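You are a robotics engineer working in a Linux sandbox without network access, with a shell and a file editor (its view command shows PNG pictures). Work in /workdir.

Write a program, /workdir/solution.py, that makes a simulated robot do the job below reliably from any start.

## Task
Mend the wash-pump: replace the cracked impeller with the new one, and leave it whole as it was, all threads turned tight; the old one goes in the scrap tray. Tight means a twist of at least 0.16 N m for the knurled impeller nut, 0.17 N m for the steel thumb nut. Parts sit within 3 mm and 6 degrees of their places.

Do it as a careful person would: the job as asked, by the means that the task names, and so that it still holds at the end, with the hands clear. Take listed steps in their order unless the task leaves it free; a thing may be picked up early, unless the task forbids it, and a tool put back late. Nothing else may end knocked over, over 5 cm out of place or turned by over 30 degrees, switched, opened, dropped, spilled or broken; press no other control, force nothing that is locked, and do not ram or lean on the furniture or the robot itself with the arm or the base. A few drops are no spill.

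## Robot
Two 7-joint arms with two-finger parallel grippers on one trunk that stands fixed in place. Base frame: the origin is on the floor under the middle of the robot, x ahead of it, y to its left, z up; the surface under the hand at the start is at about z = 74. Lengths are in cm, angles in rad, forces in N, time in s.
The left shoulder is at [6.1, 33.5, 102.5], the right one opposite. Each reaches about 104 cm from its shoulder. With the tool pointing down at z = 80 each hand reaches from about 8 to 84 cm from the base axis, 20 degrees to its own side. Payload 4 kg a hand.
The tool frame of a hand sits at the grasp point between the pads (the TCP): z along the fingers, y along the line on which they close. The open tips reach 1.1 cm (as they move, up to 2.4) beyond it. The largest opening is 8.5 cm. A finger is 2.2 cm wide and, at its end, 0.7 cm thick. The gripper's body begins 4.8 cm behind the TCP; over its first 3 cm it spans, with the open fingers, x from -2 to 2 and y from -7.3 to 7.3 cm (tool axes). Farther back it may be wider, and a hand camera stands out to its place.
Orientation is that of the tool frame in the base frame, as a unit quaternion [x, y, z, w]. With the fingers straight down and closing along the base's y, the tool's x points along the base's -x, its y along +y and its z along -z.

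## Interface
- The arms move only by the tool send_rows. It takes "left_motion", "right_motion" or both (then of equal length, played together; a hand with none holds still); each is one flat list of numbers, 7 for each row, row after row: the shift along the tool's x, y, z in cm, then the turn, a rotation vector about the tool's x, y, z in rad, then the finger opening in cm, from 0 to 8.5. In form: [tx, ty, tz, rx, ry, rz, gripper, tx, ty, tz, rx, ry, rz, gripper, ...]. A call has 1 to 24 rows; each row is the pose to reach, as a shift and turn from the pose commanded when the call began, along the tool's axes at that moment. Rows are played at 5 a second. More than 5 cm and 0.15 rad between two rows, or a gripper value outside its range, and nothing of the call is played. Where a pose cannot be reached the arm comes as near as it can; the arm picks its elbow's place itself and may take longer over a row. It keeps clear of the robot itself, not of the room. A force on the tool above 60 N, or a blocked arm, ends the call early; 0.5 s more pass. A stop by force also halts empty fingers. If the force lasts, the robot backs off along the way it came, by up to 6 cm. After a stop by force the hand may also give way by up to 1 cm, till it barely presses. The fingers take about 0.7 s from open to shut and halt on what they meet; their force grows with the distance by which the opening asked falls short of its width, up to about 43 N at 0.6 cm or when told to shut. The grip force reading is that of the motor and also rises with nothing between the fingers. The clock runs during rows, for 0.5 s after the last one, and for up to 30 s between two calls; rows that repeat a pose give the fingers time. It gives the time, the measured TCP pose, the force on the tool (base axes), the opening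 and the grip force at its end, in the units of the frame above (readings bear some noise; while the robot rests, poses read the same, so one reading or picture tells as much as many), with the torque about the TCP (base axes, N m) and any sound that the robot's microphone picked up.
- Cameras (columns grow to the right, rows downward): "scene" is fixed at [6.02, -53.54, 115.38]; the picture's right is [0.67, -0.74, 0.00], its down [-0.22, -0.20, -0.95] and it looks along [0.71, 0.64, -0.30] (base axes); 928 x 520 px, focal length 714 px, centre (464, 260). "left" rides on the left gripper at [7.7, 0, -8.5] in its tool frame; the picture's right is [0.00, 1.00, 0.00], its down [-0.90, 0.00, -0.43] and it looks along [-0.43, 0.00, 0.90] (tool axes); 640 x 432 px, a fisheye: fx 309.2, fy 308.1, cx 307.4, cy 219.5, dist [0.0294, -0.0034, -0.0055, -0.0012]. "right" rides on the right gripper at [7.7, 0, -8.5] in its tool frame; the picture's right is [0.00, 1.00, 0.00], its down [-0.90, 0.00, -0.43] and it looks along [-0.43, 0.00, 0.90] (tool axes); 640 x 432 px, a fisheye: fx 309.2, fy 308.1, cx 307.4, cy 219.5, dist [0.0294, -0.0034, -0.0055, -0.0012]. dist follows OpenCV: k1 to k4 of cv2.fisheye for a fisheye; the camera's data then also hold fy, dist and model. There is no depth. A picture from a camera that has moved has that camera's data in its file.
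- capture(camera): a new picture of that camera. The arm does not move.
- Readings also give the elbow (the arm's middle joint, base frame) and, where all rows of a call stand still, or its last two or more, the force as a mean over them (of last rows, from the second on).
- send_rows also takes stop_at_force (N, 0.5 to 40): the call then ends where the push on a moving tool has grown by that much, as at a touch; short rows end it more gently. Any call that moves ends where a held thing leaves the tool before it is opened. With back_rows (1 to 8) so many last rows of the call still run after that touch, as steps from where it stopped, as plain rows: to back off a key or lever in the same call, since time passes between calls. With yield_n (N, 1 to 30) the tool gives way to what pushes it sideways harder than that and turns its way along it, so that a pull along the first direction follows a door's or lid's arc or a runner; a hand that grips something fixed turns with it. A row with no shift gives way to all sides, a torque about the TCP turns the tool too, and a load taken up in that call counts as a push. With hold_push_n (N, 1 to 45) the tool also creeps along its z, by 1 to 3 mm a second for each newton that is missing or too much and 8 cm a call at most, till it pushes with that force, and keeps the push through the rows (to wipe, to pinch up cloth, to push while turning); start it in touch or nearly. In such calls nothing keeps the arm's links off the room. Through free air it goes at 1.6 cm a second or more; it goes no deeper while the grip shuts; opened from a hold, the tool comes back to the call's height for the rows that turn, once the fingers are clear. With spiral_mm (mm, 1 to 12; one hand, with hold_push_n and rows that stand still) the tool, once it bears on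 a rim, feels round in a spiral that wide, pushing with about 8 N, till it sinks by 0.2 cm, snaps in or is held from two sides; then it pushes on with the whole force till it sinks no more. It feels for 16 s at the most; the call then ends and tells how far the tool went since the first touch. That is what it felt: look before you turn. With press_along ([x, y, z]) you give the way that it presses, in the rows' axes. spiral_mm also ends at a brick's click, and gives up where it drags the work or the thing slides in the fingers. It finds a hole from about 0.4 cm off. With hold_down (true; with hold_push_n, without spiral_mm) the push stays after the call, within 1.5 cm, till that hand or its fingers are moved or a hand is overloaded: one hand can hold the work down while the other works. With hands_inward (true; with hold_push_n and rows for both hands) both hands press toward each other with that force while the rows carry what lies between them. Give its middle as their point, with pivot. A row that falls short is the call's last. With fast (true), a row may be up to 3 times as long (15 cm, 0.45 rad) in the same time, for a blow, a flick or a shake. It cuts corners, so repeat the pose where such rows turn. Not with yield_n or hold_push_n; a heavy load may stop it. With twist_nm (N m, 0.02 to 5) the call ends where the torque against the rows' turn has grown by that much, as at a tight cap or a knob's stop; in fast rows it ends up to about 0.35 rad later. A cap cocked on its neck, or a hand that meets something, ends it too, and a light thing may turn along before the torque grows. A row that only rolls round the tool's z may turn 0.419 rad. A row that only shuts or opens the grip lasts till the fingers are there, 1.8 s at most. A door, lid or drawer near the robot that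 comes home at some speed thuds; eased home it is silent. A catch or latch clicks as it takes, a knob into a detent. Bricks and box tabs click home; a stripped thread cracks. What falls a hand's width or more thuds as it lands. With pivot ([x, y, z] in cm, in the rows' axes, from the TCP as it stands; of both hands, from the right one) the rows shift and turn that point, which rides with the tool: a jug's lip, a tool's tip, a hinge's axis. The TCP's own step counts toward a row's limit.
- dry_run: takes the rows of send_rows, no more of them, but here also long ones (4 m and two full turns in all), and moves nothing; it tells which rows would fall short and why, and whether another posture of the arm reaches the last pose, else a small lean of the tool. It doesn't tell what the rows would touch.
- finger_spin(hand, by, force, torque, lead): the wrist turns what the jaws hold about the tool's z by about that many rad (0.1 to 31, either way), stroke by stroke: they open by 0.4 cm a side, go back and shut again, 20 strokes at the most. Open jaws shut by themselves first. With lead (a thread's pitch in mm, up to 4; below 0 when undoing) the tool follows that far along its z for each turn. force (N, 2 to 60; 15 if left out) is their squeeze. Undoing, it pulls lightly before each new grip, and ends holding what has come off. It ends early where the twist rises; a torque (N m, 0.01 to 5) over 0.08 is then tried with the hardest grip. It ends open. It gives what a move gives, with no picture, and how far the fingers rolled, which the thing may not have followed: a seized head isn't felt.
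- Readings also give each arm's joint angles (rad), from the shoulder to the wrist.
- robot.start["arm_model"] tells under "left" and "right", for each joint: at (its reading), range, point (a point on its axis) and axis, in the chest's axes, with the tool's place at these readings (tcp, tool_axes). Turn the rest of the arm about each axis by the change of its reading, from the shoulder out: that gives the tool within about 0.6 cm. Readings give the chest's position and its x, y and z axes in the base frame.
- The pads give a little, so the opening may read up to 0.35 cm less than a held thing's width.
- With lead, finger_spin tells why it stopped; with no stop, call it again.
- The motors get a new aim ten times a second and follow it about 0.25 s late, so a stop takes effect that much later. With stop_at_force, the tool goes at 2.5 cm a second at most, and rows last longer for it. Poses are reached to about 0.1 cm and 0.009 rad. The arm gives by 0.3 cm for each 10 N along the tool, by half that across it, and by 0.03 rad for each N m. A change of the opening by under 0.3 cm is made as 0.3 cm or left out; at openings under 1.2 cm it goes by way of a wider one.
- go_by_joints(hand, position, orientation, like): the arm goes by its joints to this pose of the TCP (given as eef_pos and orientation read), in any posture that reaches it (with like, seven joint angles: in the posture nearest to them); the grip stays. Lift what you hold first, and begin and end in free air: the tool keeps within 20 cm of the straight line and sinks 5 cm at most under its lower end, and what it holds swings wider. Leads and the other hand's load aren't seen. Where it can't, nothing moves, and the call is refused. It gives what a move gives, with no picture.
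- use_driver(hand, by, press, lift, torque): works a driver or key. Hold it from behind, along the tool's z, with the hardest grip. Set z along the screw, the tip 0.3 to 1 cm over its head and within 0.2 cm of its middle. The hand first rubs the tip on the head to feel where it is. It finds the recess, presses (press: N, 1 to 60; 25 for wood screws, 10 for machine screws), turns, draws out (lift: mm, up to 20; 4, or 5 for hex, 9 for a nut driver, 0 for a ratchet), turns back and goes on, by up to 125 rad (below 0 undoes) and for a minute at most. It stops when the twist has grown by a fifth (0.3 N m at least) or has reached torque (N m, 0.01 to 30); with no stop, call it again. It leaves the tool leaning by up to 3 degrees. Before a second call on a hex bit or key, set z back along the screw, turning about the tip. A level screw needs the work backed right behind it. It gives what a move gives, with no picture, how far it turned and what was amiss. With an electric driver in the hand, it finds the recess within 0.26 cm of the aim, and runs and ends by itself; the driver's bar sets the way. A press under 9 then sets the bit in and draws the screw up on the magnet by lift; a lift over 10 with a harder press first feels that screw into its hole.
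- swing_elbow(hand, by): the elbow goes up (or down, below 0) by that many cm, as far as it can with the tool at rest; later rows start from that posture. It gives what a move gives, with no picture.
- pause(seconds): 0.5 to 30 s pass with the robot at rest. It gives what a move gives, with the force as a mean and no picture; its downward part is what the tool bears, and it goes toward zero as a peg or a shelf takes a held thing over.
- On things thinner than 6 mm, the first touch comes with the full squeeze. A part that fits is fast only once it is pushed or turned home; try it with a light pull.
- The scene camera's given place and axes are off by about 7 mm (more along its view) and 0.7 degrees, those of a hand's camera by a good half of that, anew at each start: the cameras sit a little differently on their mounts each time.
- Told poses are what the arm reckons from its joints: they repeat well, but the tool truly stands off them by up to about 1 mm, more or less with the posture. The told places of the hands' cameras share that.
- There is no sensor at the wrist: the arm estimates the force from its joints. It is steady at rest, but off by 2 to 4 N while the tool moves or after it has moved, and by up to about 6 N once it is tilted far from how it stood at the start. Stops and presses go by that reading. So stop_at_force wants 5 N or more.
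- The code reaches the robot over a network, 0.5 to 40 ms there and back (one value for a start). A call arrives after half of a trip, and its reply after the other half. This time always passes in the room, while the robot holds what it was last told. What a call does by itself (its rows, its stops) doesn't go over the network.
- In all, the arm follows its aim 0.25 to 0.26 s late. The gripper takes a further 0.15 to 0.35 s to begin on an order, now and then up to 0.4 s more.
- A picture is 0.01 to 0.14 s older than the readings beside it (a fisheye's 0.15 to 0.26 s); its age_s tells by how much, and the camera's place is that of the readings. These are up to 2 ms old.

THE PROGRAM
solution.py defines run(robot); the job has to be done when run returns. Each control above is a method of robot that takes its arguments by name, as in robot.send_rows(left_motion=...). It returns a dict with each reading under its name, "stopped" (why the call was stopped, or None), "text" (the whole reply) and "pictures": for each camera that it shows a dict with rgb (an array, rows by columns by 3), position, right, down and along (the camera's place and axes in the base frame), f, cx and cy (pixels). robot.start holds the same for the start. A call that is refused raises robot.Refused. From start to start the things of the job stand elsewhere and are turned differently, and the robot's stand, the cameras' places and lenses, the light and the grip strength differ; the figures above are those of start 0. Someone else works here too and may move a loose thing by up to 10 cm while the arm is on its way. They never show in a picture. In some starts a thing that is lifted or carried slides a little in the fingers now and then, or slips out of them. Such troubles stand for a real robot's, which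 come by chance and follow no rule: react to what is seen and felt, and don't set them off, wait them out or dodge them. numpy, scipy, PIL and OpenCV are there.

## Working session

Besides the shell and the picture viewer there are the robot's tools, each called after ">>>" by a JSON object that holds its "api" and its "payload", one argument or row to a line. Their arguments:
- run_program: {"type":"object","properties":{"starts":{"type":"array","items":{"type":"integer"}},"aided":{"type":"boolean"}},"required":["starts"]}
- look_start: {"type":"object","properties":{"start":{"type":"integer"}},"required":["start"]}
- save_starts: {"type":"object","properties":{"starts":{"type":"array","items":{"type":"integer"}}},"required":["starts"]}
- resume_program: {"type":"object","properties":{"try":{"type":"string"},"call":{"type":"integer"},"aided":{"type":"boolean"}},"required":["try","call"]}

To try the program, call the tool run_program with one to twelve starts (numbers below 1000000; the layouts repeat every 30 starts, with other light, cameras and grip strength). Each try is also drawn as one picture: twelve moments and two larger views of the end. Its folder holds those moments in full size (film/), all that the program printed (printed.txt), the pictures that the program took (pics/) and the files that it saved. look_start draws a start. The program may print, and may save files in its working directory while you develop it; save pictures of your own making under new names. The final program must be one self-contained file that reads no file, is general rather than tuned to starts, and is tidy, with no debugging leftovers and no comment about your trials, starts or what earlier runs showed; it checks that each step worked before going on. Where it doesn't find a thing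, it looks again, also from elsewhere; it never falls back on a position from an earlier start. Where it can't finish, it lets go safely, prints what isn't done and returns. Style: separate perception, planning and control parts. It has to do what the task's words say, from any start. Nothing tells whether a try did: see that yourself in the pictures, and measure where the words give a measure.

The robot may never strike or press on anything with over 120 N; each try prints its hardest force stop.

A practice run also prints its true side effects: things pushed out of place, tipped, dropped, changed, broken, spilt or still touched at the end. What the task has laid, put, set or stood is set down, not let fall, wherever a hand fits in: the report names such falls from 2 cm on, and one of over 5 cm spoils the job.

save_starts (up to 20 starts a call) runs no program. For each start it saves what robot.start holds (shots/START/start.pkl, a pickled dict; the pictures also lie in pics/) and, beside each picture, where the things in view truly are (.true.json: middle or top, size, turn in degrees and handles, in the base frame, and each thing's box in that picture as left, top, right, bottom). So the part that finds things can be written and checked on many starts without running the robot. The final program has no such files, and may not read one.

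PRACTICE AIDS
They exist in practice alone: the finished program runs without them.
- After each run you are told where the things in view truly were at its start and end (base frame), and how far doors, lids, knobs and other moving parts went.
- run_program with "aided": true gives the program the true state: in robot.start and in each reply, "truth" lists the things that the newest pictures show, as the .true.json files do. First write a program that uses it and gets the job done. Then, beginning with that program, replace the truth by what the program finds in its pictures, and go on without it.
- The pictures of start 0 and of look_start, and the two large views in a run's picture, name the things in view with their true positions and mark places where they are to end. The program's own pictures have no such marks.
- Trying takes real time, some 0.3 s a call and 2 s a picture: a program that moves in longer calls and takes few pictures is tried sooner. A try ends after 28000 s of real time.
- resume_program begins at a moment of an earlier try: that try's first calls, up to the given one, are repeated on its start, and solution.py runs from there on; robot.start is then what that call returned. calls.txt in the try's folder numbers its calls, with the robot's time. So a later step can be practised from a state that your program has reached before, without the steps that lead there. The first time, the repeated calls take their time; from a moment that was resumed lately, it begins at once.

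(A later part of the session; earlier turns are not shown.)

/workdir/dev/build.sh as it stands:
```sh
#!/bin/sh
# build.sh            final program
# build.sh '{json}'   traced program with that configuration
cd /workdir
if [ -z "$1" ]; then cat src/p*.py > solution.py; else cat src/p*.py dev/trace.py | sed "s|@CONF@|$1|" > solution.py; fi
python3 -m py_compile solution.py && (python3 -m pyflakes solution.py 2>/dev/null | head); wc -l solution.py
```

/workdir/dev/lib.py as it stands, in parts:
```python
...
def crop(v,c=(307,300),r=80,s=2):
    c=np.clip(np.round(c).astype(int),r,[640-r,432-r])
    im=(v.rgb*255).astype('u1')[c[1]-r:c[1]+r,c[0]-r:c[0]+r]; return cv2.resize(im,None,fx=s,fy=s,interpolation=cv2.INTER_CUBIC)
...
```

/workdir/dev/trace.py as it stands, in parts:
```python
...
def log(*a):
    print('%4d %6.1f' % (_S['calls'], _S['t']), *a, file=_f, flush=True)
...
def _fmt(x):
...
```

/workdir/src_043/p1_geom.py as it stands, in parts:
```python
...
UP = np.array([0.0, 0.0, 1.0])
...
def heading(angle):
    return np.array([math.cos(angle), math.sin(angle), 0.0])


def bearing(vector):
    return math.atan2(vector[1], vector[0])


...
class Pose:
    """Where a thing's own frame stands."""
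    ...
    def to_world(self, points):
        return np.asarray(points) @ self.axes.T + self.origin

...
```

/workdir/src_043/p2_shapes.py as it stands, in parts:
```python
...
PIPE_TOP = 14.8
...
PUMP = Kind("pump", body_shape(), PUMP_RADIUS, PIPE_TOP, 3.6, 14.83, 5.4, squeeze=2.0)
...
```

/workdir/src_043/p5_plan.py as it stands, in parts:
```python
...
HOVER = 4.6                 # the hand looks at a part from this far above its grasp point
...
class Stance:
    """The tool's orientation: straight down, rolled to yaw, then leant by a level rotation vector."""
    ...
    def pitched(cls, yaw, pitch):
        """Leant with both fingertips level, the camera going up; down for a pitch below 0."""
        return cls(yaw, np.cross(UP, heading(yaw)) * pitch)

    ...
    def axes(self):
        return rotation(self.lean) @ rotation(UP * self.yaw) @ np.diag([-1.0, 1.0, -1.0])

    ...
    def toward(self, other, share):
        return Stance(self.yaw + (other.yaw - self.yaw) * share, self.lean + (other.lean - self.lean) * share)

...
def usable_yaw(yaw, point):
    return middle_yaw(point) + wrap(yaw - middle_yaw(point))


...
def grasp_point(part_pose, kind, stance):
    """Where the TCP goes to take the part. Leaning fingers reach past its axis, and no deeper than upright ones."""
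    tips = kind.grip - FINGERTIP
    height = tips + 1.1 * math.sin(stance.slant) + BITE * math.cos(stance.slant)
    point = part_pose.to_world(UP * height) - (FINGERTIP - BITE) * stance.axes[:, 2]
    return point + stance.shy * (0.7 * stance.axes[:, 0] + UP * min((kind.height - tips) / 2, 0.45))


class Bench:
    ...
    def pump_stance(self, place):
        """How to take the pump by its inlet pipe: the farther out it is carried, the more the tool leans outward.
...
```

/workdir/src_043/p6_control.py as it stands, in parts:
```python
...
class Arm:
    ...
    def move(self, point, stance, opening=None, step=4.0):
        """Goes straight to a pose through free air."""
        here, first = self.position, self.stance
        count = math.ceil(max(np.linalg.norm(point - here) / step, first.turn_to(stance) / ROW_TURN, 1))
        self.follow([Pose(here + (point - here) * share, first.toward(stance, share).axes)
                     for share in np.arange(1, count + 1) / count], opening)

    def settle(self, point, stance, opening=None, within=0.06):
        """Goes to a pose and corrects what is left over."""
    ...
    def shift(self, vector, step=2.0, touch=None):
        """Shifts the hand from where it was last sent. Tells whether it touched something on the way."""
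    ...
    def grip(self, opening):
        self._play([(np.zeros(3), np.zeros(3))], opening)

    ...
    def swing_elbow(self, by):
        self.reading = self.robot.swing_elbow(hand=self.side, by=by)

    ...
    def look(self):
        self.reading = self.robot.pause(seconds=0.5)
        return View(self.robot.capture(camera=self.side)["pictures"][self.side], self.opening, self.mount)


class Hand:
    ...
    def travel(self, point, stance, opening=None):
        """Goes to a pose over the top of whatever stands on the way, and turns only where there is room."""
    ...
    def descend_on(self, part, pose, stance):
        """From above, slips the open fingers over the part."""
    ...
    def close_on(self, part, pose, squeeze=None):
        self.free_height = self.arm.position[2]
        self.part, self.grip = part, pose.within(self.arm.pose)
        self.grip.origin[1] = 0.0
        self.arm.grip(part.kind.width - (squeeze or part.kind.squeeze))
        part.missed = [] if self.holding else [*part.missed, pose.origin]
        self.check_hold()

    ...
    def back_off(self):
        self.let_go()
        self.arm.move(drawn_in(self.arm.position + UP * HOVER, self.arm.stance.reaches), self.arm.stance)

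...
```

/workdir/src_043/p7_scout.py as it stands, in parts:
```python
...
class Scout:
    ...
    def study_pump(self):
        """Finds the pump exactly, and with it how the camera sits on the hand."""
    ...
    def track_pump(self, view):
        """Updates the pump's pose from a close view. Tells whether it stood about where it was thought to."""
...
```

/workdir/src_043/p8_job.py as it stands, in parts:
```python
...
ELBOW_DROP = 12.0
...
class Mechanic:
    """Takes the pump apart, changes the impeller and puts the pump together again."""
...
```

View /workdir/my/a128.png

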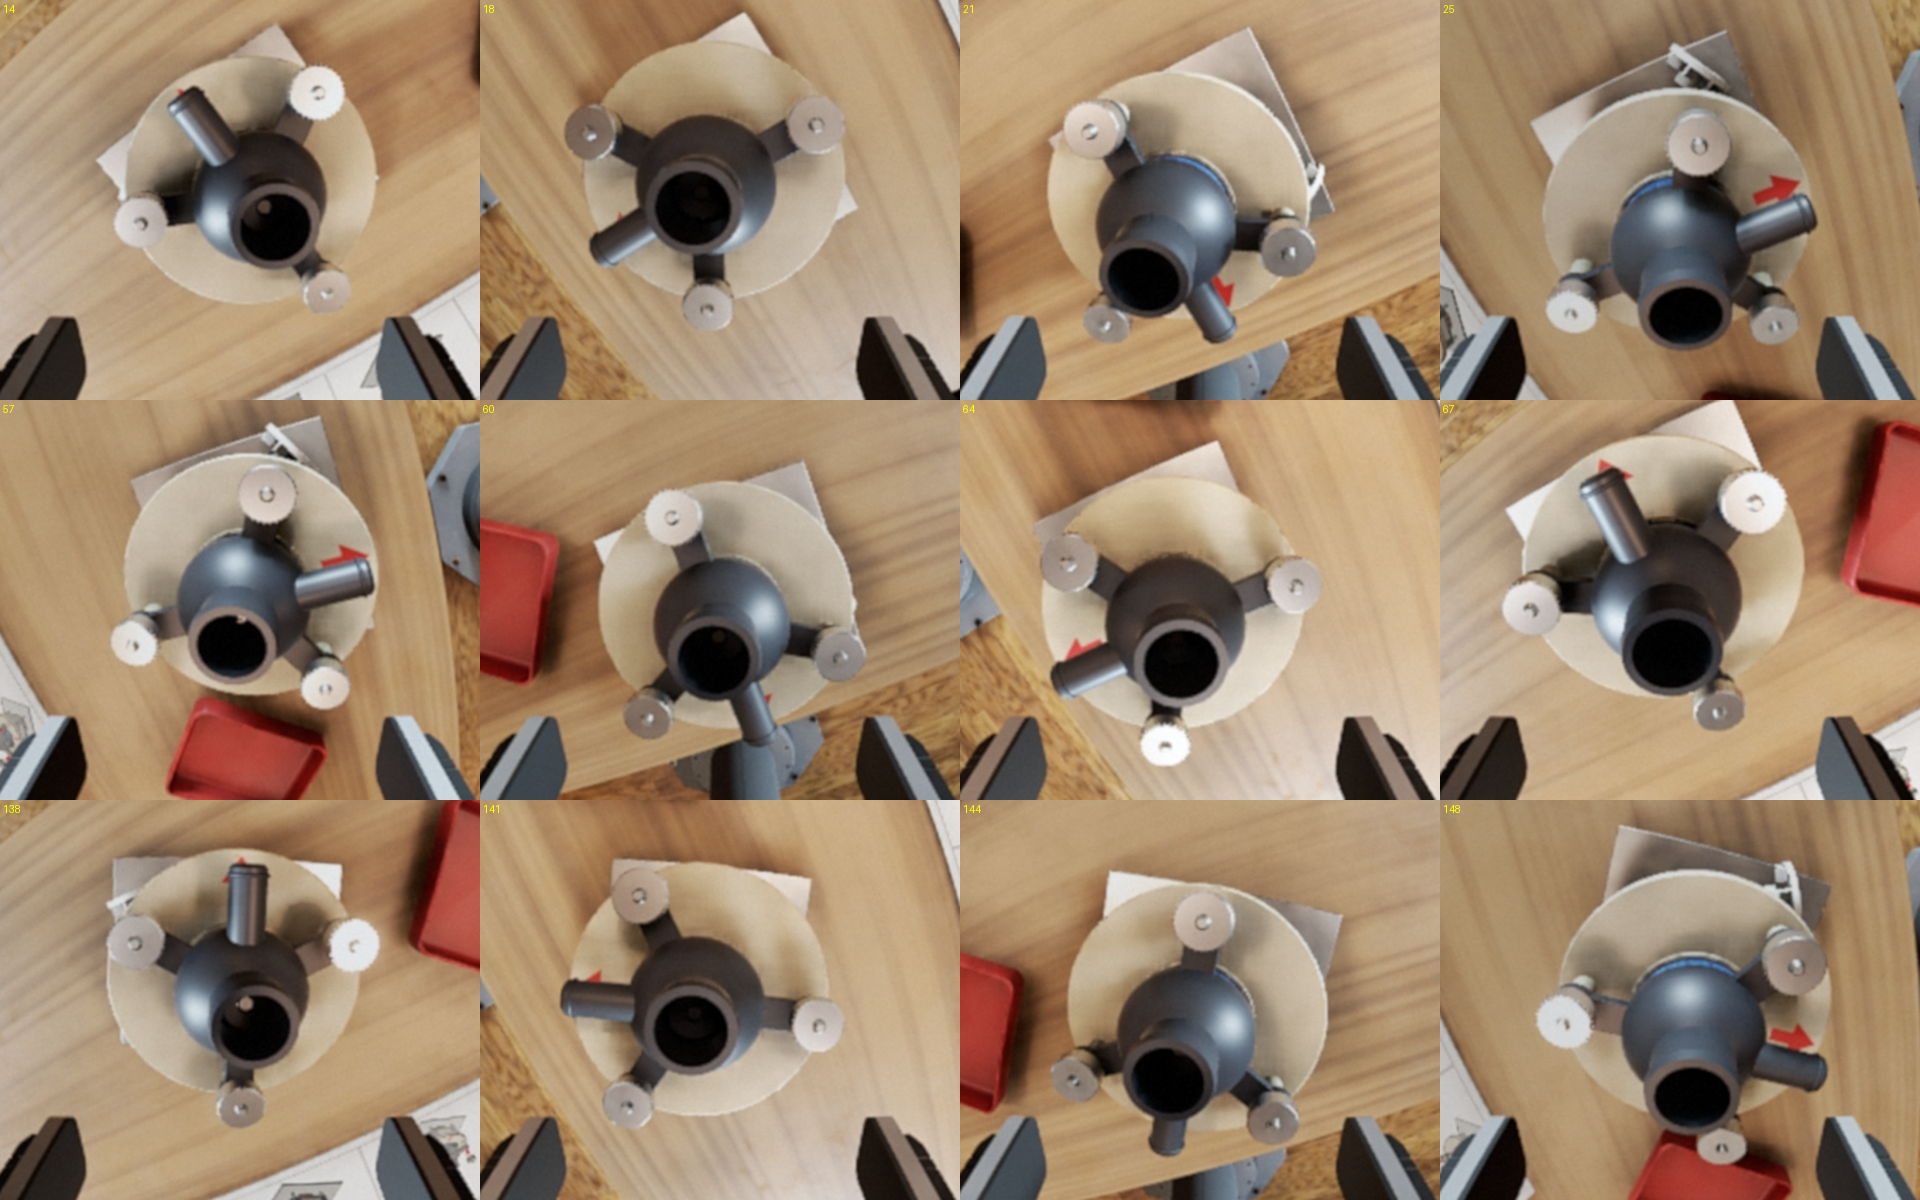

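>>> {"api": "look_start", "payload": {
  "start": 8
}}

```text
t: 0.0
left_eef_pos: [37.56, -2.45, 103.75]
left_orientation: [-0.001, 1.0, 0.0, 0.0]
left_wrist_force: [-0.2, -0.1, -0.1]
left_moment: [0.03, -0.05, 0.01]
left_opening: 8.53
left_grip_force: 0.1
left_joint angles: [0.904, 0.407, 0.098, 1.37, -0.038, 1.367, 2.334]
left_elbow: [16.81, 20.2, 141.1]
right_eef_pos: [49.24, -51.21, 105.57]
right_orientation: [0.0, 1.0, 0.0, 0.0]
right_wrist_force: [-0.1, 0.2, 0.3]
right_moment: [-0.02, 0.0, 0.04]
right_opening: 8.53
right_grip_force: 0.0
right_joint angles: [0.093, 0.447, 0.789, 1.363, -0.314, 1.457, -2.461]
right_elbow: [24.6, -32.0, 140.22]
chest position: [-0.01, 0.01, 102.47]
chest axes: [[1.0, 0.0, 0.0], [0.0, 1.0, 0.0], [0.0, 0.0, 1.0]]
pictures: runs/044_start8/pics/000_scene.png, runs/044_start8/pics/000_right.png, runs/044_start8/pics/000_left.png
```

```bash
cd /workdir; cat > dev/q_8.py <<'EOF'
def _tr(m, tag):
    m.arm.robot.capture(camera='scene')
    d = {t['name']: t for t in _S['truth'] if t.get('name') in ('new impeller', 'wash pump motor')}
    r = m.arm.reading
    log('T', tag, r['right_eef_pos'], 'F', r['right_wrist_force'], 'M', r['right_moment'], *[(k[:4], t['centre'], t.get('yaw'), t.get('tilt')) for k, t in sorted(d.items())])
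def _mr(m, pump):
    bench, hand, arm = m.bench, m.hand, m.arm
    start = bench.pump
    away = heading(bearing(start.axes[:, 2]))
    log('away', _fmt(away), _fmt(start))
    stance = bench.pump_stance(start.origin)
    upright = Stance(stance.yaw).toward(stance, 0.4 / stance.slant)
    hand.travel(grasp_point(bench.pump, PUMP, stance) + UP * HOVER, upright, PUMP.gap)
    m.scout.track_pump(arm.look()); start = bench.pump
    arm.swing_elbow(-ELBOW_DROP)
    arm.move(grasp_point(start, PUMP, stance) + UP * HOVER, stance)
    hand.descend_on(pump, start, stance)
    hand.close_on(pump, Pose.upright(start.to_world(UP * PIPE_TOP) - UP * PIPE_TOP, start.yaw))
    _tr(m, 'held')
    for i in range(8):
        arm.shift(away * 1.0, step=0.25); _tr(m, i)
    hand.back_off(); _tr(m, 'free')
    arm.move(arm.position, upright); arm.swing_elbow(3 * ELBOW_DROP)
    m.scout.study_pump(); _tr(m, 'end')
    raise TimeoutError
Mechanic.make_room = _mr
EOF
sed -n 10,135p src/p6_control.py; dev/build.sh '{"last":1,"probe":"/workdir/dev/q_8.py"}'
```

```text
class Arm:
    """Moves one hand and reads its senses."""

    ROWS = 20
    ROW_ROLL = 0.415

    def __init__(self, robot, side):
        self.robot = robot
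        self.side = side
        self.reading = robot.start
        self.asked_opening = WIDE_OPEN
        self.mount = Mount()

    def _read(self, name):
        return self.reading[f"{self.side}_{name}"]

    @property
    def position(self):
        return np.array(self._read("eef_pos"), float)

    @property
    def pose(self):
        return Pose(self.position, Rotation.from_quat(self._read("orientation")).as_matrix())

    @property
    def stance(self):
        """The yaw counts whole turns, which the wrist's roll joint tells."""
        axes = self.pose.axes
        lean = np.cross(-UP, axes[:, 2])
        lean *= math.acos(min(1.0, -axes[2, 2])) / max(np.linalg.norm(lean), 1e-9)
        twist, bend, roll = self._read("joint angles")[4:]
        roughly = roll + twist * math.cos(bend) - 2.7
        return Stance(roughly + wrap(bearing(-rotation(-lean) @ axes[:, 0]) - roughly), lean)

    @property
    def wrist_flipped(self):
        twist, bend = self._read("joint angles")[4:6]
        return bend < 0 and abs(twist) > math.pi / 2

    @property
    def opening(self):
        return self._read("opening")

    @property
    def weight(self):
        """The downward force on the tool."""
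        return -self._read("wrist_force")[2]

    @property
    def twist(self):
        """The torque on the tool about the vertical."""
        return self._read("moment")[2]

    def _play(self, steps, opening=None, touch=None):
        """Plays (shift, turn) steps in the tool's axes. Tells whether a touch of that force ended them."""
        if opening is not None:
            self.asked_opening = opening
        rows = [float(value) for shift, turn in steps for value in (*shift, *turn, self.asked_opening)]
        options = {"stop_at_force": touch} if touch else {}
        self.reading = self.robot.send_rows(**{f"{self.side}_motion": rows}, **options)
        if self.reading["stopped"] and not touch:
            raise Mishap(self.reading["stopped"])
        return bool(self.reading["stopped"])

    def follow(self, way, opening=None):
        """Goes through free air by way of these poses, one row for each."""
        for done in range(0, len(way), self.ROWS):
            steps = [pose.within(self.pose) for pose in way[done:done + self.ROWS]]
            self._play([(step.origin, rotation_vector(step.axes)) for step in steps], opening)

    def move(self, point, stance, opening=None, step=4.0):
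        """Goes straight to a pose through free air."""
        here, first = self.position, self.stance
        count = math.ceil(max(np.linalg.norm(point - here) / step, first.turn_to(stance) / ROW_TURN, 1))
        self.follow([Pose(here + (point - here) * share, first.toward(stance, share).axes)
                     for share in np.arange(1, count + 1) / count], opening)

    def settle(self, point, stance, opening=None, within=0.06):
        """Goes to a pose and corrects what is left over."""
        for _ in range(4):
            there = np.linalg.norm(point - self.position) < within and abs(stance.yaw - self.stance.yaw) < within / 4
            if there and opening in (None, self.asked_opening):
                return
            self.move(point, stance, opening)
        if np.linalg.norm(point - self.position) > within + 0.2:
            raise Mishap("the arm does not get there")

    def shift(self, vector, step=2.0, touch=None):
        """Shifts the hand from where it was last sent. Tells whether it touched something on the way."""
        count = math.ceil(max(np.linalg.norm(vector) / step, 1))
        for done in range(0, count, self.ROWS):
            stride = vector @ self.pose.axes / count
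            if self._play([(stride * (row + 1), np.zeros(3)) for row in range(min(count - done, self.ROWS))],
                          touch=touch):
                return True
        return False

    def grip(self, opening):
        self._play([(np.zeros(3), np.zeros(3))], opening)

    def roll(self, angle, press=0.0):
        """Turns the hand clockwise about its own axis, after a small advance. Returns how far it turned."""
        before = self.stance.yaw
        count = math.ceil(max(abs(angle) / self.ROW_ROLL, 1))
        self._play([(UP * press, UP * angle * row / count) for row in range(0 if press else 1, count + 1)])
        return before - self.stance.yaw

    def swing_elbow(self, by):
        self.reading = self.robot.swing_elbow(hand=self.side, by=by)

    def unwind(self, point, roll):
        """Goes by its joints to a point high up, with the elbow on top and the wrist rolled from its middle."""
        self.move(at_height(self.position, point[2]), self.stance)
        orientation = Rotation.from_matrix(Stance(middle_yaw(point) + roll).axes).as_quat()
        self.reading = self.robot.go_by_joints(
            hand=self.side, position=point.tolist(), orientation=orientation.tolist(),
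            like=[bearing(point - SHOULDER), 0.3, 0.0, 1.4, 0.0, 1.45, roll])

    def look(self):
        self.reading = self.robot.pause(seconds=0.5)
        return View(self.robot.capture(camera=self.side)["pictures"][self.side], self.opening, self.mount)


class Hand:
    """The working arm among the things on the bench, and what it holds."""
2224 solution.py
```

>>> {"api": "run_program", "payload": {
  "starts": [8],
  "aided": true
}}

```text
start 8: the program ran to its end; ended at 137 s after 85 calls; force stops 0; side effects: none; picture: runs/045_start8/film.png
truly, at the start (base frame, cm): wash pump motor middle [67.1, -29.1, 80.8], turned -88.0 degrees; new impeller middle [63.4, -35.8, 76.1], turned -55.0 degrees; diffuser ring middle [67.1, -28.8, 83.4], turned -88.0 degrees; pump cover middle [67.3, -28.4, 86.9], turned -88.0 degrees; knurled impeller nut middle [67.1, -28.5, 85.9], turned -88.0 degrees; steel thumb nut middle [72.9, -28.3, 85.6], turned -88.0 degrees; steel thumb nut middle [64.0, -23.7, 85.1], turned -88.0 degrees; steel thumb nut middle [64.3, -33.6, 86.2], turned -88.0 degrees; scrap top [70.4, -3.3, 74.4], turned 141.0 degrees; scrap tray middle [70.4, -3.3, 75.4], turned 141.0 degrees
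truly, at the end (base frame, cm): wash pump motor middle [66.1, -27.5, 80.8], turned -97.0 degrees; new impeller middle [61.5, -33.4, 76.1], turned -66.0 degrees; diffuser ring middle [66.1, -27.1, 83.4], turned -97.0 degrees; pump cover middle [66.4, -26.8, 86.9], turned -97.0 degrees; knurled impeller nut middle [66.1, -26.9, 85.9], turned -97.0 degrees; steel thumb nut middle [71.9, -27.6, 85.6], turned -97.0 degrees; steel thumb nut middle [63.9, -21.6, 85.1], turned -97.0 degrees; steel thumb nut middle [62.6, -31.5, 86.2], turned -97.0 degrees; scrap top [70.4, -3.3, 74.4], turned 141.0 degrees; wash pump leaflet middle [96.3, -27.1, 87.3], turned -88.0 degrees; scrap tray middle [70.4, -3.3, 75.4], turned 141.0 degrees
DEV LIMIT
```

```bash
cd /workdir; dev/build.sh; r=$(ls -d runs/*_start8 | tail -1); echo $r; grep " T \|away" $r/trace.txt | cut -c1-220
```

```text
2102 solution.py
runs/045_start8
  21   48.0 away [-0.03 1.00 0.00] P[67.04 -29.92 74.94] -177.7/6.8
  33   67.3 T held [66.45, -28.28, 89.95] F [2.7, 0.0, 3.6] M [0.07, 0.22, 0.08] ('new ', [63.4, -35.7, 76.1], -55.0, 93) ('wash', [67.1, -29.1, 80.8], -88.0, 6)
  35   68.7 T 0 [66.3, -28.14, 89.95] F [-2.5, -9.4, 6.2] M [-0.1, 0.21, 0.08] ('new ', [63.2, -35.6, 76.1], -56.0, 93) ('wash', [67.0, -29.0, 80.8], -89.0, 7)
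  37   70.1 T 1 [66.3, -27.87, 90.02] F [-1.4, -16.6, 6.4] M [-0.59, 0.28, 0.07] ('new ', [63.2, -35.6, 76.3], -56.0, 94) ('wash', [66.9, -28.9, 80.8], -89.0, 7)
  39   71.5 T 2 [66.39, -26.77, 89.98] F [0.8, -17.5, 5.3] M [-0.43, 0.41, 0.2] ('new ', [63.3, -34.4, 76.2], -56.0, 94) ('wash', [67.0, -27.8, 80.8], -89.0, 7)
  41   72.9 T 3 [66.37, -26.26, 90.13] F [-1.3, -19.6, 7.5] M [-1.14, 0.13, 0.06] ('new ', [63.2, -34.2, 76.6], -56.0, 94) ('wash', [67.0, -27.5, 81.0], -89.0, 9)
  43   74.3 T 4 [66.34, -25.11, 90.57] F [-2.9, -19.1, 12.8] M [-1.24, 0.19, -0.14] ('new ', [63.2, -34.0, 77.5], -53.0, 96) ('wash', [67.0, -27.0, 81.4], -89.0, 13)
  45   75.7 T 5 [66.32, -23.99, 90.96] F [-2.3, -18.8, 15.7] M [-1.19, 0.11, -0.1] ('new ', [63.2, -33.7, 78.5], -50.0, 98) ('wash', [67.0, -26.4, 81.8], -89.0, 17)
  47   77.0 T 6 [66.31, -22.89, 91.27] F [-0.1, -16.6, 19.4] M [-1.13, -0.02, -0.16] ('new ', [63.2, -33.3, 79.3], -46.0, 100) ('wash', [67.0, -25.8, 82.2], -89.0, 21)
  49   78.5 T 7 [66.29, -21.6, 91.49] F [1.1, -14.3, 22.5] M [-1.19, 0.39, -0.05] ('new ', [63.2, -32.9, 80.3], -41.0, 102) ('wash', [67.0, -25.2, 82.5], -89.0, 26)
  52   80.7 T free [66.05, -20.44, 94.78] F [0.5, -0.4, 1.2] M [0.08, 0.17, -0.05] ('new ', [63.4, -34.9, 76.1], -56.0, 93) ('wash', [67.1, -28.3, 80.8], -88.0, 7)
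  85  135.2 T end [65.94, -28.2, 94.92] F [0.3, -1.7, 1.1] M [0.36, 0.1, 0.0] ('new ', [61.5, -33.4, 76.1], -66.0, 93) ('wash', [66.1, -27.5, 80.8], -97.0, 7)
```

```bash
cd /workdir; sed -n 20,128p src/p5_plan.py; grep -n "" runs/045_start8/calls.txt | sed -n 20,23p
```

```text
ROW_TURN = 0.14


class Stance:
    """The tool's orientation: straight down, rolled to yaw, then leant by a level rotation vector."""

    def __init__(self, yaw, lean=(0.0, 0.0, 0.0), shy=False):
        self.yaw = yaw
        self.lean = np.array(lean, float)
        self.shy = shy              # whether only a corner of the fingertips takes the part, to keep off the pump

    @classmethod
    def pitched(cls, yaw, pitch):
        """Leant with both fingertips level, the camera going up; down for a pitch below 0."""
        return cls(yaw, np.cross(UP, heading(yaw)) * pitch)

    @property
    def axes(self):
        return rotation(self.lean) @ rotation(UP * self.yaw) @ np.diag([-1.0, 1.0, -1.0])

    @property
    def slant(self):
        return float(np.linalg.norm(self.lean))

    def turned(self, angle):
        return Stance(self.yaw + angle, rotation(UP * angle) @ self.lean)

    def toward(self, other, share):
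        return Stance(self.yaw + (other.yaw - self.yaw) * share, self.lean + (other.lean - self.lean) * share)

    def turn_to(self, other):
        return abs(other.yaw - self.yaw) + np.linalg.norm(other.lean - self.lean)

    def reaches(self, point):
        return np.linalg.norm(point - WRIST_BACK * self.axes[:, 2] - SHOULDER) <= ARM_LENGTH


def outward(point):
    return heading(bearing(point - SHOULDER))


def middle_yaw(point):
    """The tool's yaw at this point when the wrist's roll joint is in the middle of its range."""
    return bearing(point - SHOULDER) - 2.95


def usable_yaw(yaw, point):
    return middle_yaw(point) + wrap(yaw - middle_yaw(point))


def camera_outward(point):
    """The yaw at which the camera points away from the shoulder."""
    return usable_yaw(bearing(point - SHOULDER) + math.pi, point)


def upright_stances(point):
    return [Stance(yaw) for yaw in middle_yaw(point) + np.linspace(-2.4, 2.4, 21)]


def stroke_start(point, way):
    """The stance from which the wrist turns a nut farthest; way is 1 to tighten, -1 to undo."""
    return Stance(middle_yaw(point) + way * ROLL_RANGE)


def drawn_in(point, good):
    """The point, moved level toward the shoulder till good(point) holds."""
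    places = (point - outward(point) * distance for distance in np.arange(0.0, 30.0, 0.5))
    return next(filter(good, places), point)


def hand_spheres(opening):
    """The hand as points (tool frame) with the radius that each keeps clear above itself."""
    half = [(0.0, opening / 2 + 0.4, finger_reach(opening), 1.2), (0.0, opening / 2 + 1.6, -1.5, 1.6),
            (0.0, opening / 4 + 4.4, -4.0, 1.8), (0.0, 1.6, -4.8, 2.1), (0.0, 4.0, -7.8, 2.4), (-4.3, 0.7, -8.5, 1.3)]
    trunk = [(0.0, 0.0, z, 4.2) for z in (-10.4, -15.0, -20.0, -25.0)]
    return np.array(half + [(x, -y, z, r) for x, y, z, r in half] + trunk + [(7.7, 0.0, -6.0, 3.5)])


def clearance(tcp, stance, opening, obstacles):
    """The least level gap between the hand and the obstacles (x, y, radius, top) that rise to it."""
    spheres = hand_spheres(opening)
    places = Pose(tcp, stance.axes).to_world(spheres[:, :3])
    gaps = np.linalg.norm(places[:, None, :2] - obstacles[:, :2], axis=2) - spheres[:, 3:] - obstacles[:, 2]
    lowest = places[:, 2:] - spheres[:, 3:] * math.sin(stance.slant)
    return np.where(lowest < obstacles[:, 3] + 0.4, gaps, 99.0).min()


def merit(tcp, stance, opening, obstacles, near):
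    """How well a stance suits at this place: room round the hand, reach, and little turning from the yaw near."""
    strain = max(abs(stance.yaw - middle_yaw(tcp)) - 2.5, 0) + 4 * (not stance.reaches(tcp + UP * HOVER))
    room = clearance(tcp, stance, opening, obstacles)
    return min(5 * room, room, 1.5) - 5 * strain - 0.1 * abs(stance.yaw - near)


def over_pins(kind):
    """The height at which a held part's foot clears the studs and the shaft, even if it slides in the fingers."""
    return TABLE + PIN_TOP + 0.6 + kind.overlap


def grasp_point(part_pose, kind, stance):
    """Where the TCP goes to take the part. Leaning fingers reach past its axis, and no deeper than upright ones."""
    tips = kind.grip - FINGERTIP
    height = tips + 1.1 * math.sin(stance.slant) + BITE * math.cos(stance.slant)
    point = part_pose.to_world(UP * height) - (FINGERTIP - BITE) * stance.axes[:, 2]
    return point + stance.shy * (0.7 * stance.axes[:, 0] + UP * min((kind.height - tips) / 2, 0.45))


class Bench:
    """What stands where."""
20:20 48.0 s pause
21:21 48.1 s capture
22:22 53.6 s send_rows
23:23 54.6 s pause
```

```bash
cd /workdir; cat > dev/q_8.py <<'EOF'
def _tr(m, tag):
    m.arm.robot.capture(camera='scene')
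    d = {t['name']: t for t in _S['truth'] if t.get('name') in ('new impeller', 'wash pump motor')}
    r = m.arm.reading
    log('T', tag, r['right_eef_pos'], 'F', r['right_wrist_force'], 'op', r['right_opening'], *[(k[:4], t['centre'], t.get('yaw'), t.get('tilt')) for k, t in sorted(d.items())])
def _mr(m, pump):
    bench, hand, arm = m.bench, m.hand, m.arm
    c = np.array([63.4, -35.8, 76.6])
    arm.move(np.array([60, -46, 100.0]), Stance(usable_yaw(math.radians(-120), c)), 4.0)
    for deg in (-130, -90, -50):
        st = Stance.pitched(usable_yaw(math.radians(deg), c), 1.0)
        arm.move(c - 11 * st.axes[:, 2], st, 4.0); arm.look()
        arm.move(c - 6 * st.axes[:, 2], st, 4.0); arm.look(); _tr(m, deg)
        arm.move(c - 11 * st.axes[:, 2], st, 4.0)
    raise TimeoutError
Mechanic.make_room = _mr
EOF
dev/build.sh '{"last":1,"probe":"/workdir/dev/q_8.py"}'
```

```text
2224 solution.py
```

>>> {"api": "run_program", "payload": {
  "starts": [8],
  "aided": true
}}

```text
start 8: the program ran to its end; ended at 69 s after 47 calls; force stops 0; side effects: none; picture: runs/046_start8/film.png
truly, at the start (base frame, cm): wash pump motor middle [67.1, -29.1, 80.8], turned -88.0 degrees; new impeller middle [63.4, -35.8, 76.1], turned -55.0 degrees; diffuser ring middle [67.1, -28.8, 83.4], turned -88.0 degrees; pump cover middle [67.3, -28.4, 86.9], turned -88.0 degrees; knurled impeller nut middle [67.1, -28.5, 85.9], turned -88.0 degrees; steel thumb nut middle [72.9, -28.3, 85.6], turned -88.0 degrees; steel thumb nut middle [64.0, -23.7, 85.1], turned -88.0 degrees; steel thumb nut middle [64.3, -33.6, 86.2], turned -88.0 degrees; scrap top [70.4, -3.3, 74.4], turned 141.0 degrees; scrap tray middle [70.4, -3.3, 75.4], turned 141.0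 degrees
truly, at the end (base frame, cm): wash pump motor middle [67.1, -29.1, 80.8], turned -88.0 degrees; new impeller middle [63.4, -35.8, 76.1], turned -55.0 degrees; diffuser ring middle [67.1, -28.8, 83.4], turned -88.0 degrees; pump cover middle [67.3, -28.4, 86.9], turned -88.0 degrees; knurled impeller nut middle [67.1, -28.5, 85.9], turned -88.0 degrees; steel thumb nut middle [72.9, -28.3, 85.6], turned -88.0 degrees; steel thumb nut middle [64.0, -23.7, 85.1], turned -88.0 degrees; steel thumb nut middle [64.3, -33.6, 86.2], turned -88.0 degrees; scrap top [70.4, -3.3, 74.4], turned 141.0 degrees; wash pump leaflet middle [96.3, -27.1, 87.3], turned -88.0 degrees; scrap tray middle [70.4, -3.3, 75.4], turned 141.0 degrees
DEV LIMIT
```

```bash
cd /workdir; dev/build.sh; r=$(ls -d runs/*_start8 | tail -1); echo $r; grep " T \|away" $r/trace.txt | cut -c1-220; python3 - $r <<'EOF'
from PIL import Image,ImageDraw
import glob,sys
ps=sorted(glob.glob(sys.argv[1]+'/pics/*_right.png'))[-6:]
W=Image.new('RGB',(3*600,2*520))
for i,p in enumerate(ps):
    a=Image.open(p).crop((157,80,457,340)).resize((600,520),Image.LANCZOS); ImageDraw.Draw(a).text((3,3),p[-13:],fill=(255,255,0)); W.paste(a,((i//2)*600,(i%2)*520))
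W.save('my/a8.png')
EOF
```

```text
2102 solution.py
runs/046_start8
  30   56.3 T -130 [60.13, -39.6, 79.79] F [1.9, -1.6, 0.3] op 4.03 ('new ', [63.4, -35.8, 76.1], -55.0, 93) ('wash', [67.1, -29.1, 80.8], -88.0, 7)
  38   63.1 T -90 [63.43, -40.91, 79.86] F [1.3, -0.5, 0.2] op 4.03 ('new ', [63.4, -35.8, 76.1], -55.0, 93) ('wash', [67.1, -29.1, 80.8], -88.0, 7)
  46   68.5 T -50 [65.05, -44.46, 82.49] F [1.0, -2.2, -0.1] op 4.03 ('new ', [63.4, -35.8, 76.1], -55.0, 93) ('wash', [67.1, -29.1, 80.8], -88.0, 7)
```

View /workdir/my/a8.png

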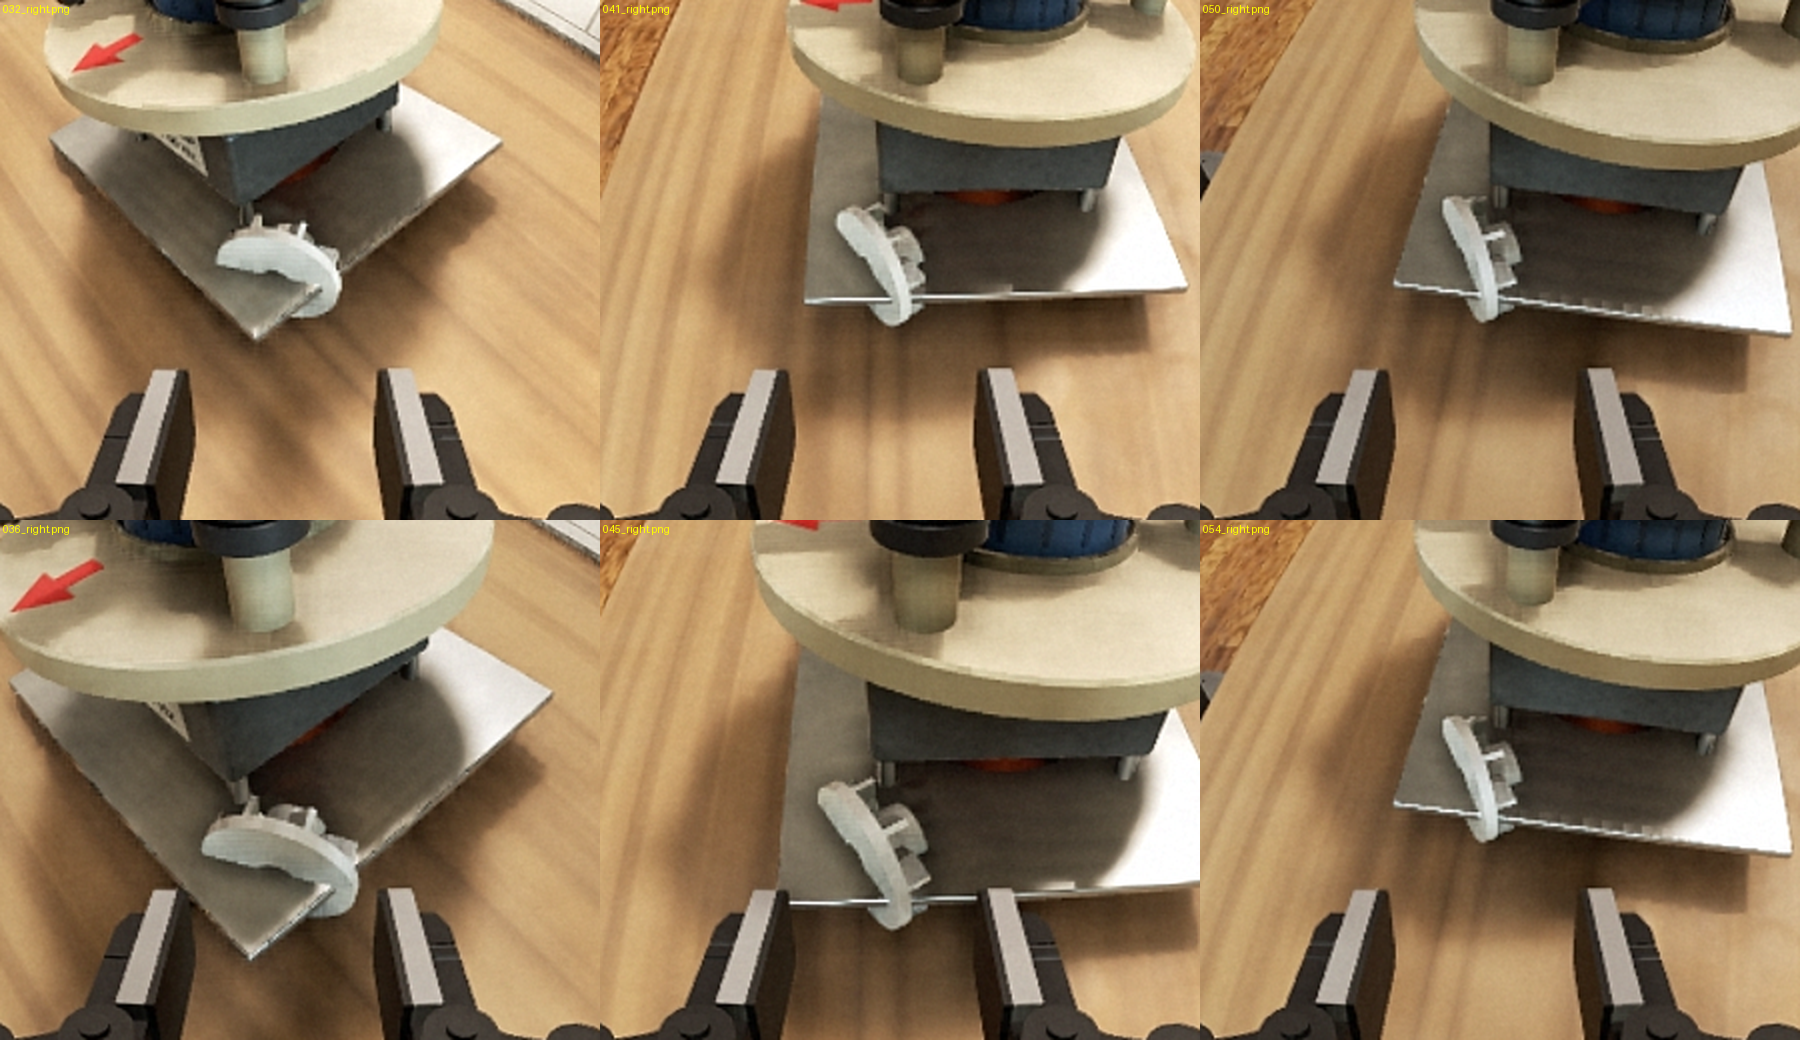

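```bash
cd /workdir; python3 - <<'EOF'
s=open('/workdir/dev/q_8.py').read()
i=s.index("    for deg in")
s=s[:i]+'''    st = Stance.pitched(usable_yaw(math.radians(-85), c), 1.0)
    tcp = np.array([63.3, -35.0, 77.55]) - 2.3 * st.axes[:, 2]
    arm.move(tcp - 8 * st.axes[:, 2], st, 5.5); arm.settle(tcp - 4 * st.axes[:, 2], st)
    log('touch', arm.shift(tcp - arm.position, step=0.3, touch=10.0)); _tr(m, 'there'); arm.look()
    arm.grip(0.0); arm.grip(0.0); _tr(m, 'shut'); arm.look()
    for i in range(10):
        arm.shift(np.array([0.05, -0.6, 0.07]), step=0.15, touch=35.0); _tr(m, i)
    arm.look()
    raise TimeoutError
Mechanic.make_room = _mr
'''
open('/workdir/dev/q_8.py','w').write(s)
EOF
dev/build.sh '{"last":1,"probe":"/workdir/dev/q_8.py"}'
```

```text
2224 solution.py
```

>>> {"api": "run_program", "payload": {
  "starts": [8],
  "aided": true
}}

```text
start 8: the program ran to its end; ended at 85 s after 57 calls; force stops 0; side effects: none; picture: runs/047_start8/film.png
truly, at the start (base frame, cm): wash pump motor middle [67.1, -29.1, 80.8], turned -88.0 degrees; new impeller middle [63.4, -35.8, 76.1], turned -55.0 degrees; diffuser ring middle [67.1, -28.8, 83.4], turned -88.0 degrees; pump cover middle [67.3, -28.4, 86.9], turned -88.0 degrees; knurled impeller nut middle [67.1, -28.5, 85.9], turned -88.0 degrees; steel thumb nut middle [72.9, -28.3, 85.6], turned -88.0 degrees; steel thumb nut middle [64.0, -23.7, 85.1], turned -88.0 degrees; steel thumb nut middle [64.3, -33.6, 86.2], turned -88.0 degrees; scrap top [70.4, -3.3, 74.4], turned 141.0 degrees; scrap tray middle [70.4, -3.3, 75.4], turned 141.0 degrees
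truly, at the end (base frame, cm): wash pump motor middle [66.1, -30.2, 80.8], turned -93.0 degrees; new impeller middle [62.0, -36.5, 76.1], turned -63.0 degrees; diffuser ring middle [66.1, -29.9, 83.4], turned -93.0 degrees; pump cover middle [66.4, -29.5, 86.9], turned -93.0 degrees; knurled impeller nut middle [66.2, -29.6, 85.9], turned -93.0 degrees; steel thumb nut middle [71.9, -29.9, 85.6], turned -93.0 degrees; steel thumb nut middle [63.5, -24.5, 85.1], turned -93.0 degrees; steel thumb nut middle [63.0, -34.5, 86.2], turned -93.0 degrees; scrap top [70.4, -3.3, 74.4], turned 141.0 degrees; wash pump leaflet middle [96.3, -27.1, 87.3], turned -88.0 degrees; scrap tray middle [70.4, -3.3, 75.4], turned 141.0 degrees
DEV LIMIT
```

```bash
cd /workdir; dev/build.sh; r=$(ls -d runs/*_start8 | tail -1); echo $r; grep " T \|touch" $r/trace.txt | cut -c1-220; python3 - $r <<'EOF'
from PIL import Image,ImageDraw
import glob,sys
ps=sorted(glob.glob(sys.argv[1]+'/pics/*_right.png'))[-3:]
W=Image.new('RGB',(3*600,520))
for i,p in enumerate(ps):
    a=Image.open(p).crop((157,120,457,380)).resize((600,520),Image.LANCZOS); ImageDraw.Draw(a).text((3,3),p[-13:],fill=(255,255,0)); W.paste(a,(i*600,0))
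W.save('my/a8.png')
EOF
```

```text
2102 solution.py
runs/047_start8
  27   63.9 touch False
  28   63.9 T there [63.44, -36.9, 78.77] F [2.3, -1.7, -1.1] op 5.52 ('new ', [63.4, -35.8, 76.1], -55.0, 93) ('wash', [67.1, -29.1, 80.8], -88.0, 7)
  33   67.1 T shut [63.17, -37.19, 79.06] F [-6.6, -5.9, 5.2] op 1.67 ('new ', [63.1, -35.5, 76.1], -58.0, 96) ('wash', [67.7, -29.7, 80.8], -91.0, 8)
  37   69.8 T 0 [63.06, -37.4, 79.1] F [-8.0, -1.6, 5.9] op 1.52 ('new ', [62.8, -35.4, 76.1], -59.0, 97) ('wash', [67.6, -29.7, 80.8], -92.0, 8)
  39   71.4 T 1 [63.06, -37.69, 79.08] F [-10.5, 1.9, 5.6] op 1.43 ('new ', [62.8, -35.5, 76.1], -60.0, 97) ('wash', [67.6, -29.8, 80.8], -93.0, 8)
  41   73.0 T 2 [63.23, -38.16, 79.1] F [-6.4, 7.3, 1.7] op 1.4 ('new ', [62.8, -35.7, 76.1], -60.0, 97) ('wash', [67.6, -30.0, 80.8], -92.0, 8)
  43   74.6 T 3 [63.39, -38.71, 79.08] F [-2.9, 5.9, 0.3] op 1.36 ('new ', [63.0, -36.0, 76.1], -59.0, 97) ('wash', [67.6, -30.3, 80.8], -91.0, 8)
  45   76.2 T 4 [63.45, -39.18, 79.15] F [-1.6, 3.7, 1.6] op 1.33 ('new ', [63.0, -36.4, 76.1], -59.0, 97) ('wash', [67.6, -30.6, 80.8], -91.0, 8)
  47   77.8 T 5 [63.5, -39.71, 79.18] F [0.3, 7.1, 0.0] op 1.27 ('new ', [63.0, -36.9, 76.1], -59.0, 97) ('wash', [67.5, -31.1, 80.8], -90.0, 8)
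  49   79.0 T 6 [63.68, -40.91, 79.28] F [1.6, -2.9, 1.4] op 0.0 ('new ', [62.8, -37.0, 76.1], -60.0, 93) ('wash', [66.5, -30.5, 80.8], -90.0, 7)
  51   80.6 T 7 [63.72, -41.53, 79.31] F [0.6, -0.6, 2.4] op 0.0 ('new ', [62.6, -36.9, 76.1], -61.0, 93) ('wash', [66.4, -30.4, 80.8], -90.0, 7)
  53   82.2 T 8 [63.76, -42.1, 79.44] F [0.8, -1.3, 2.5] op 0.0 ('new ', [62.4, -36.7, 76.1], -62.0, 93) ('wash', [66.3, -30.4, 80.8], -91.0, 7)
  55   83.8 T 9 [63.88, -42.8, 79.45] F [1.6, -0.5, -0.5] op 0.0 ('new ', [62.2, -36.6, 76.1], -63.0, 93) ('wash', [66.2, -30.3, 80.8], -92.0, 7)
```

View /workdir/my/a8.png

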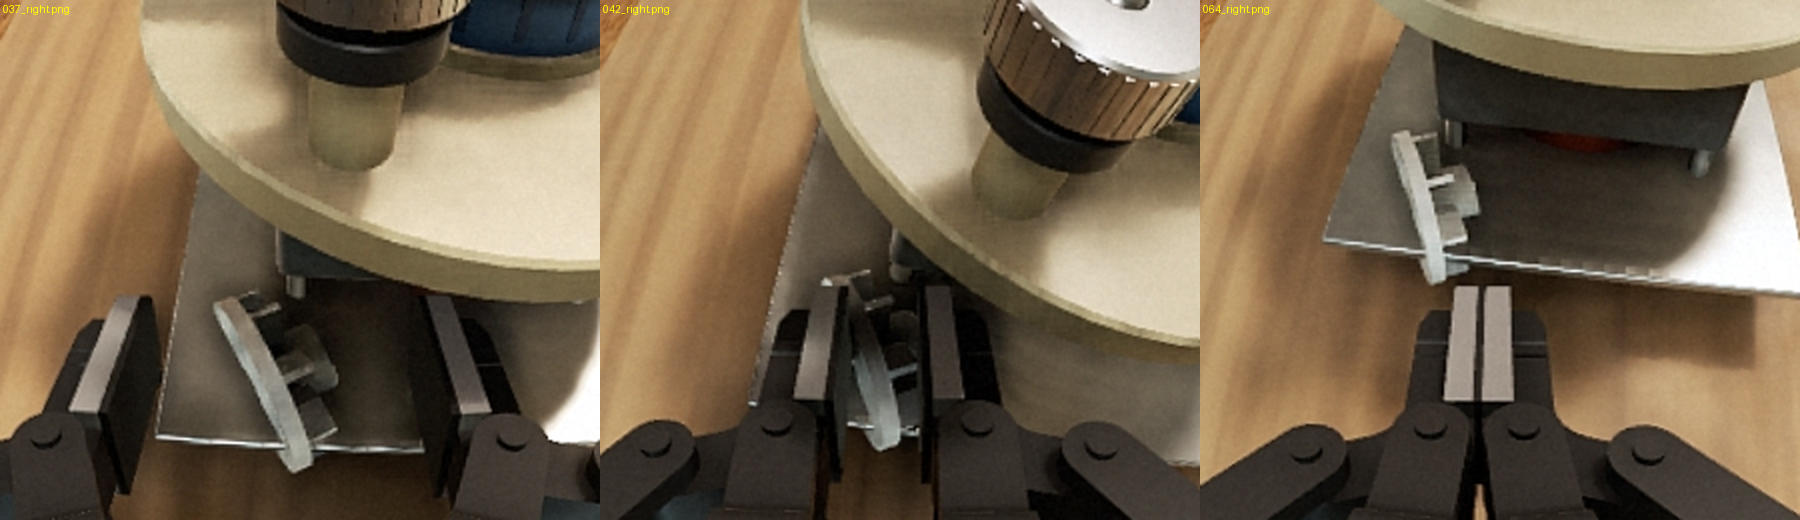

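```bash
cd /workdir; dev/build.sh; cat src/p*.py | cmp - solution.py && echo same; grep -c "development only" solution.py; awk '{ if (length($0)>120) print FILENAME": "FNR }' solution.py; diff -r src_041 src
```

```text
2102 solution.py
same
0
diff -r src_041/p4_find.py src/p4_find.py
202c202,205
<     """Per cell, how far the table's edge and the nearest foreign thing are."""
---
>     """Per cell, how far the table's edge and the nearest foreign thing are, and whether a part may lie there.
> 
>     Glare can hide a corner of the table: nothing is put down in it, but parts are looked for there too.
>     """
215a219,220
>         wider = cv2.dilate(top, disc(1.6))
>         self.may_bear = np.outer(wider.any(1), wider.any(0)) & (clutter == 0)
diff -r src_041/p5_plan.py src/p5_plan.py
201,202c201
<             borne = min(self.table.to_edge[cell_of(place)], self.table.to_clutter[cell_of(place)]) > 0
<             borne &= not (over_plate and self.pump.level)
---
>             borne = self.table.may_bear[cell_of(place)] and not (over_plate and self.pump.level)
diff -r src_041/p7_scout.py src/p7_scout.py
8a9
> PATCHES = [(60, -42), (72, -28), (58, -18), (72, -4), (60, 8)]
196a198,205
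>     def comb_table(self, part):
>         """Looks at the table closely, patch by patch, till something is seen that may be the part."""
>         for patch in (Pose.upright([x, y, TABLE]) for x, y in PATCHES):
>             found = self.loose_sightings(part, part.lies, self.look_round(patch.origin), patch, 18.0)
>             if found:
>                 return found
>         raise Failure(f"the {part.name} is not to be found")
> 
209,211c218
<         if not found:
<             raise Failure(f"the {part.name} is not to be found")
<         best = max(found, key=trust)
---
>         best = max(found or self.comb_table(part), key=trust)
231,232c238
<             if not found:
<                 raise Failure("the new impeller is not to be seen")
---
>             found = found or self.comb_table(spare)
```

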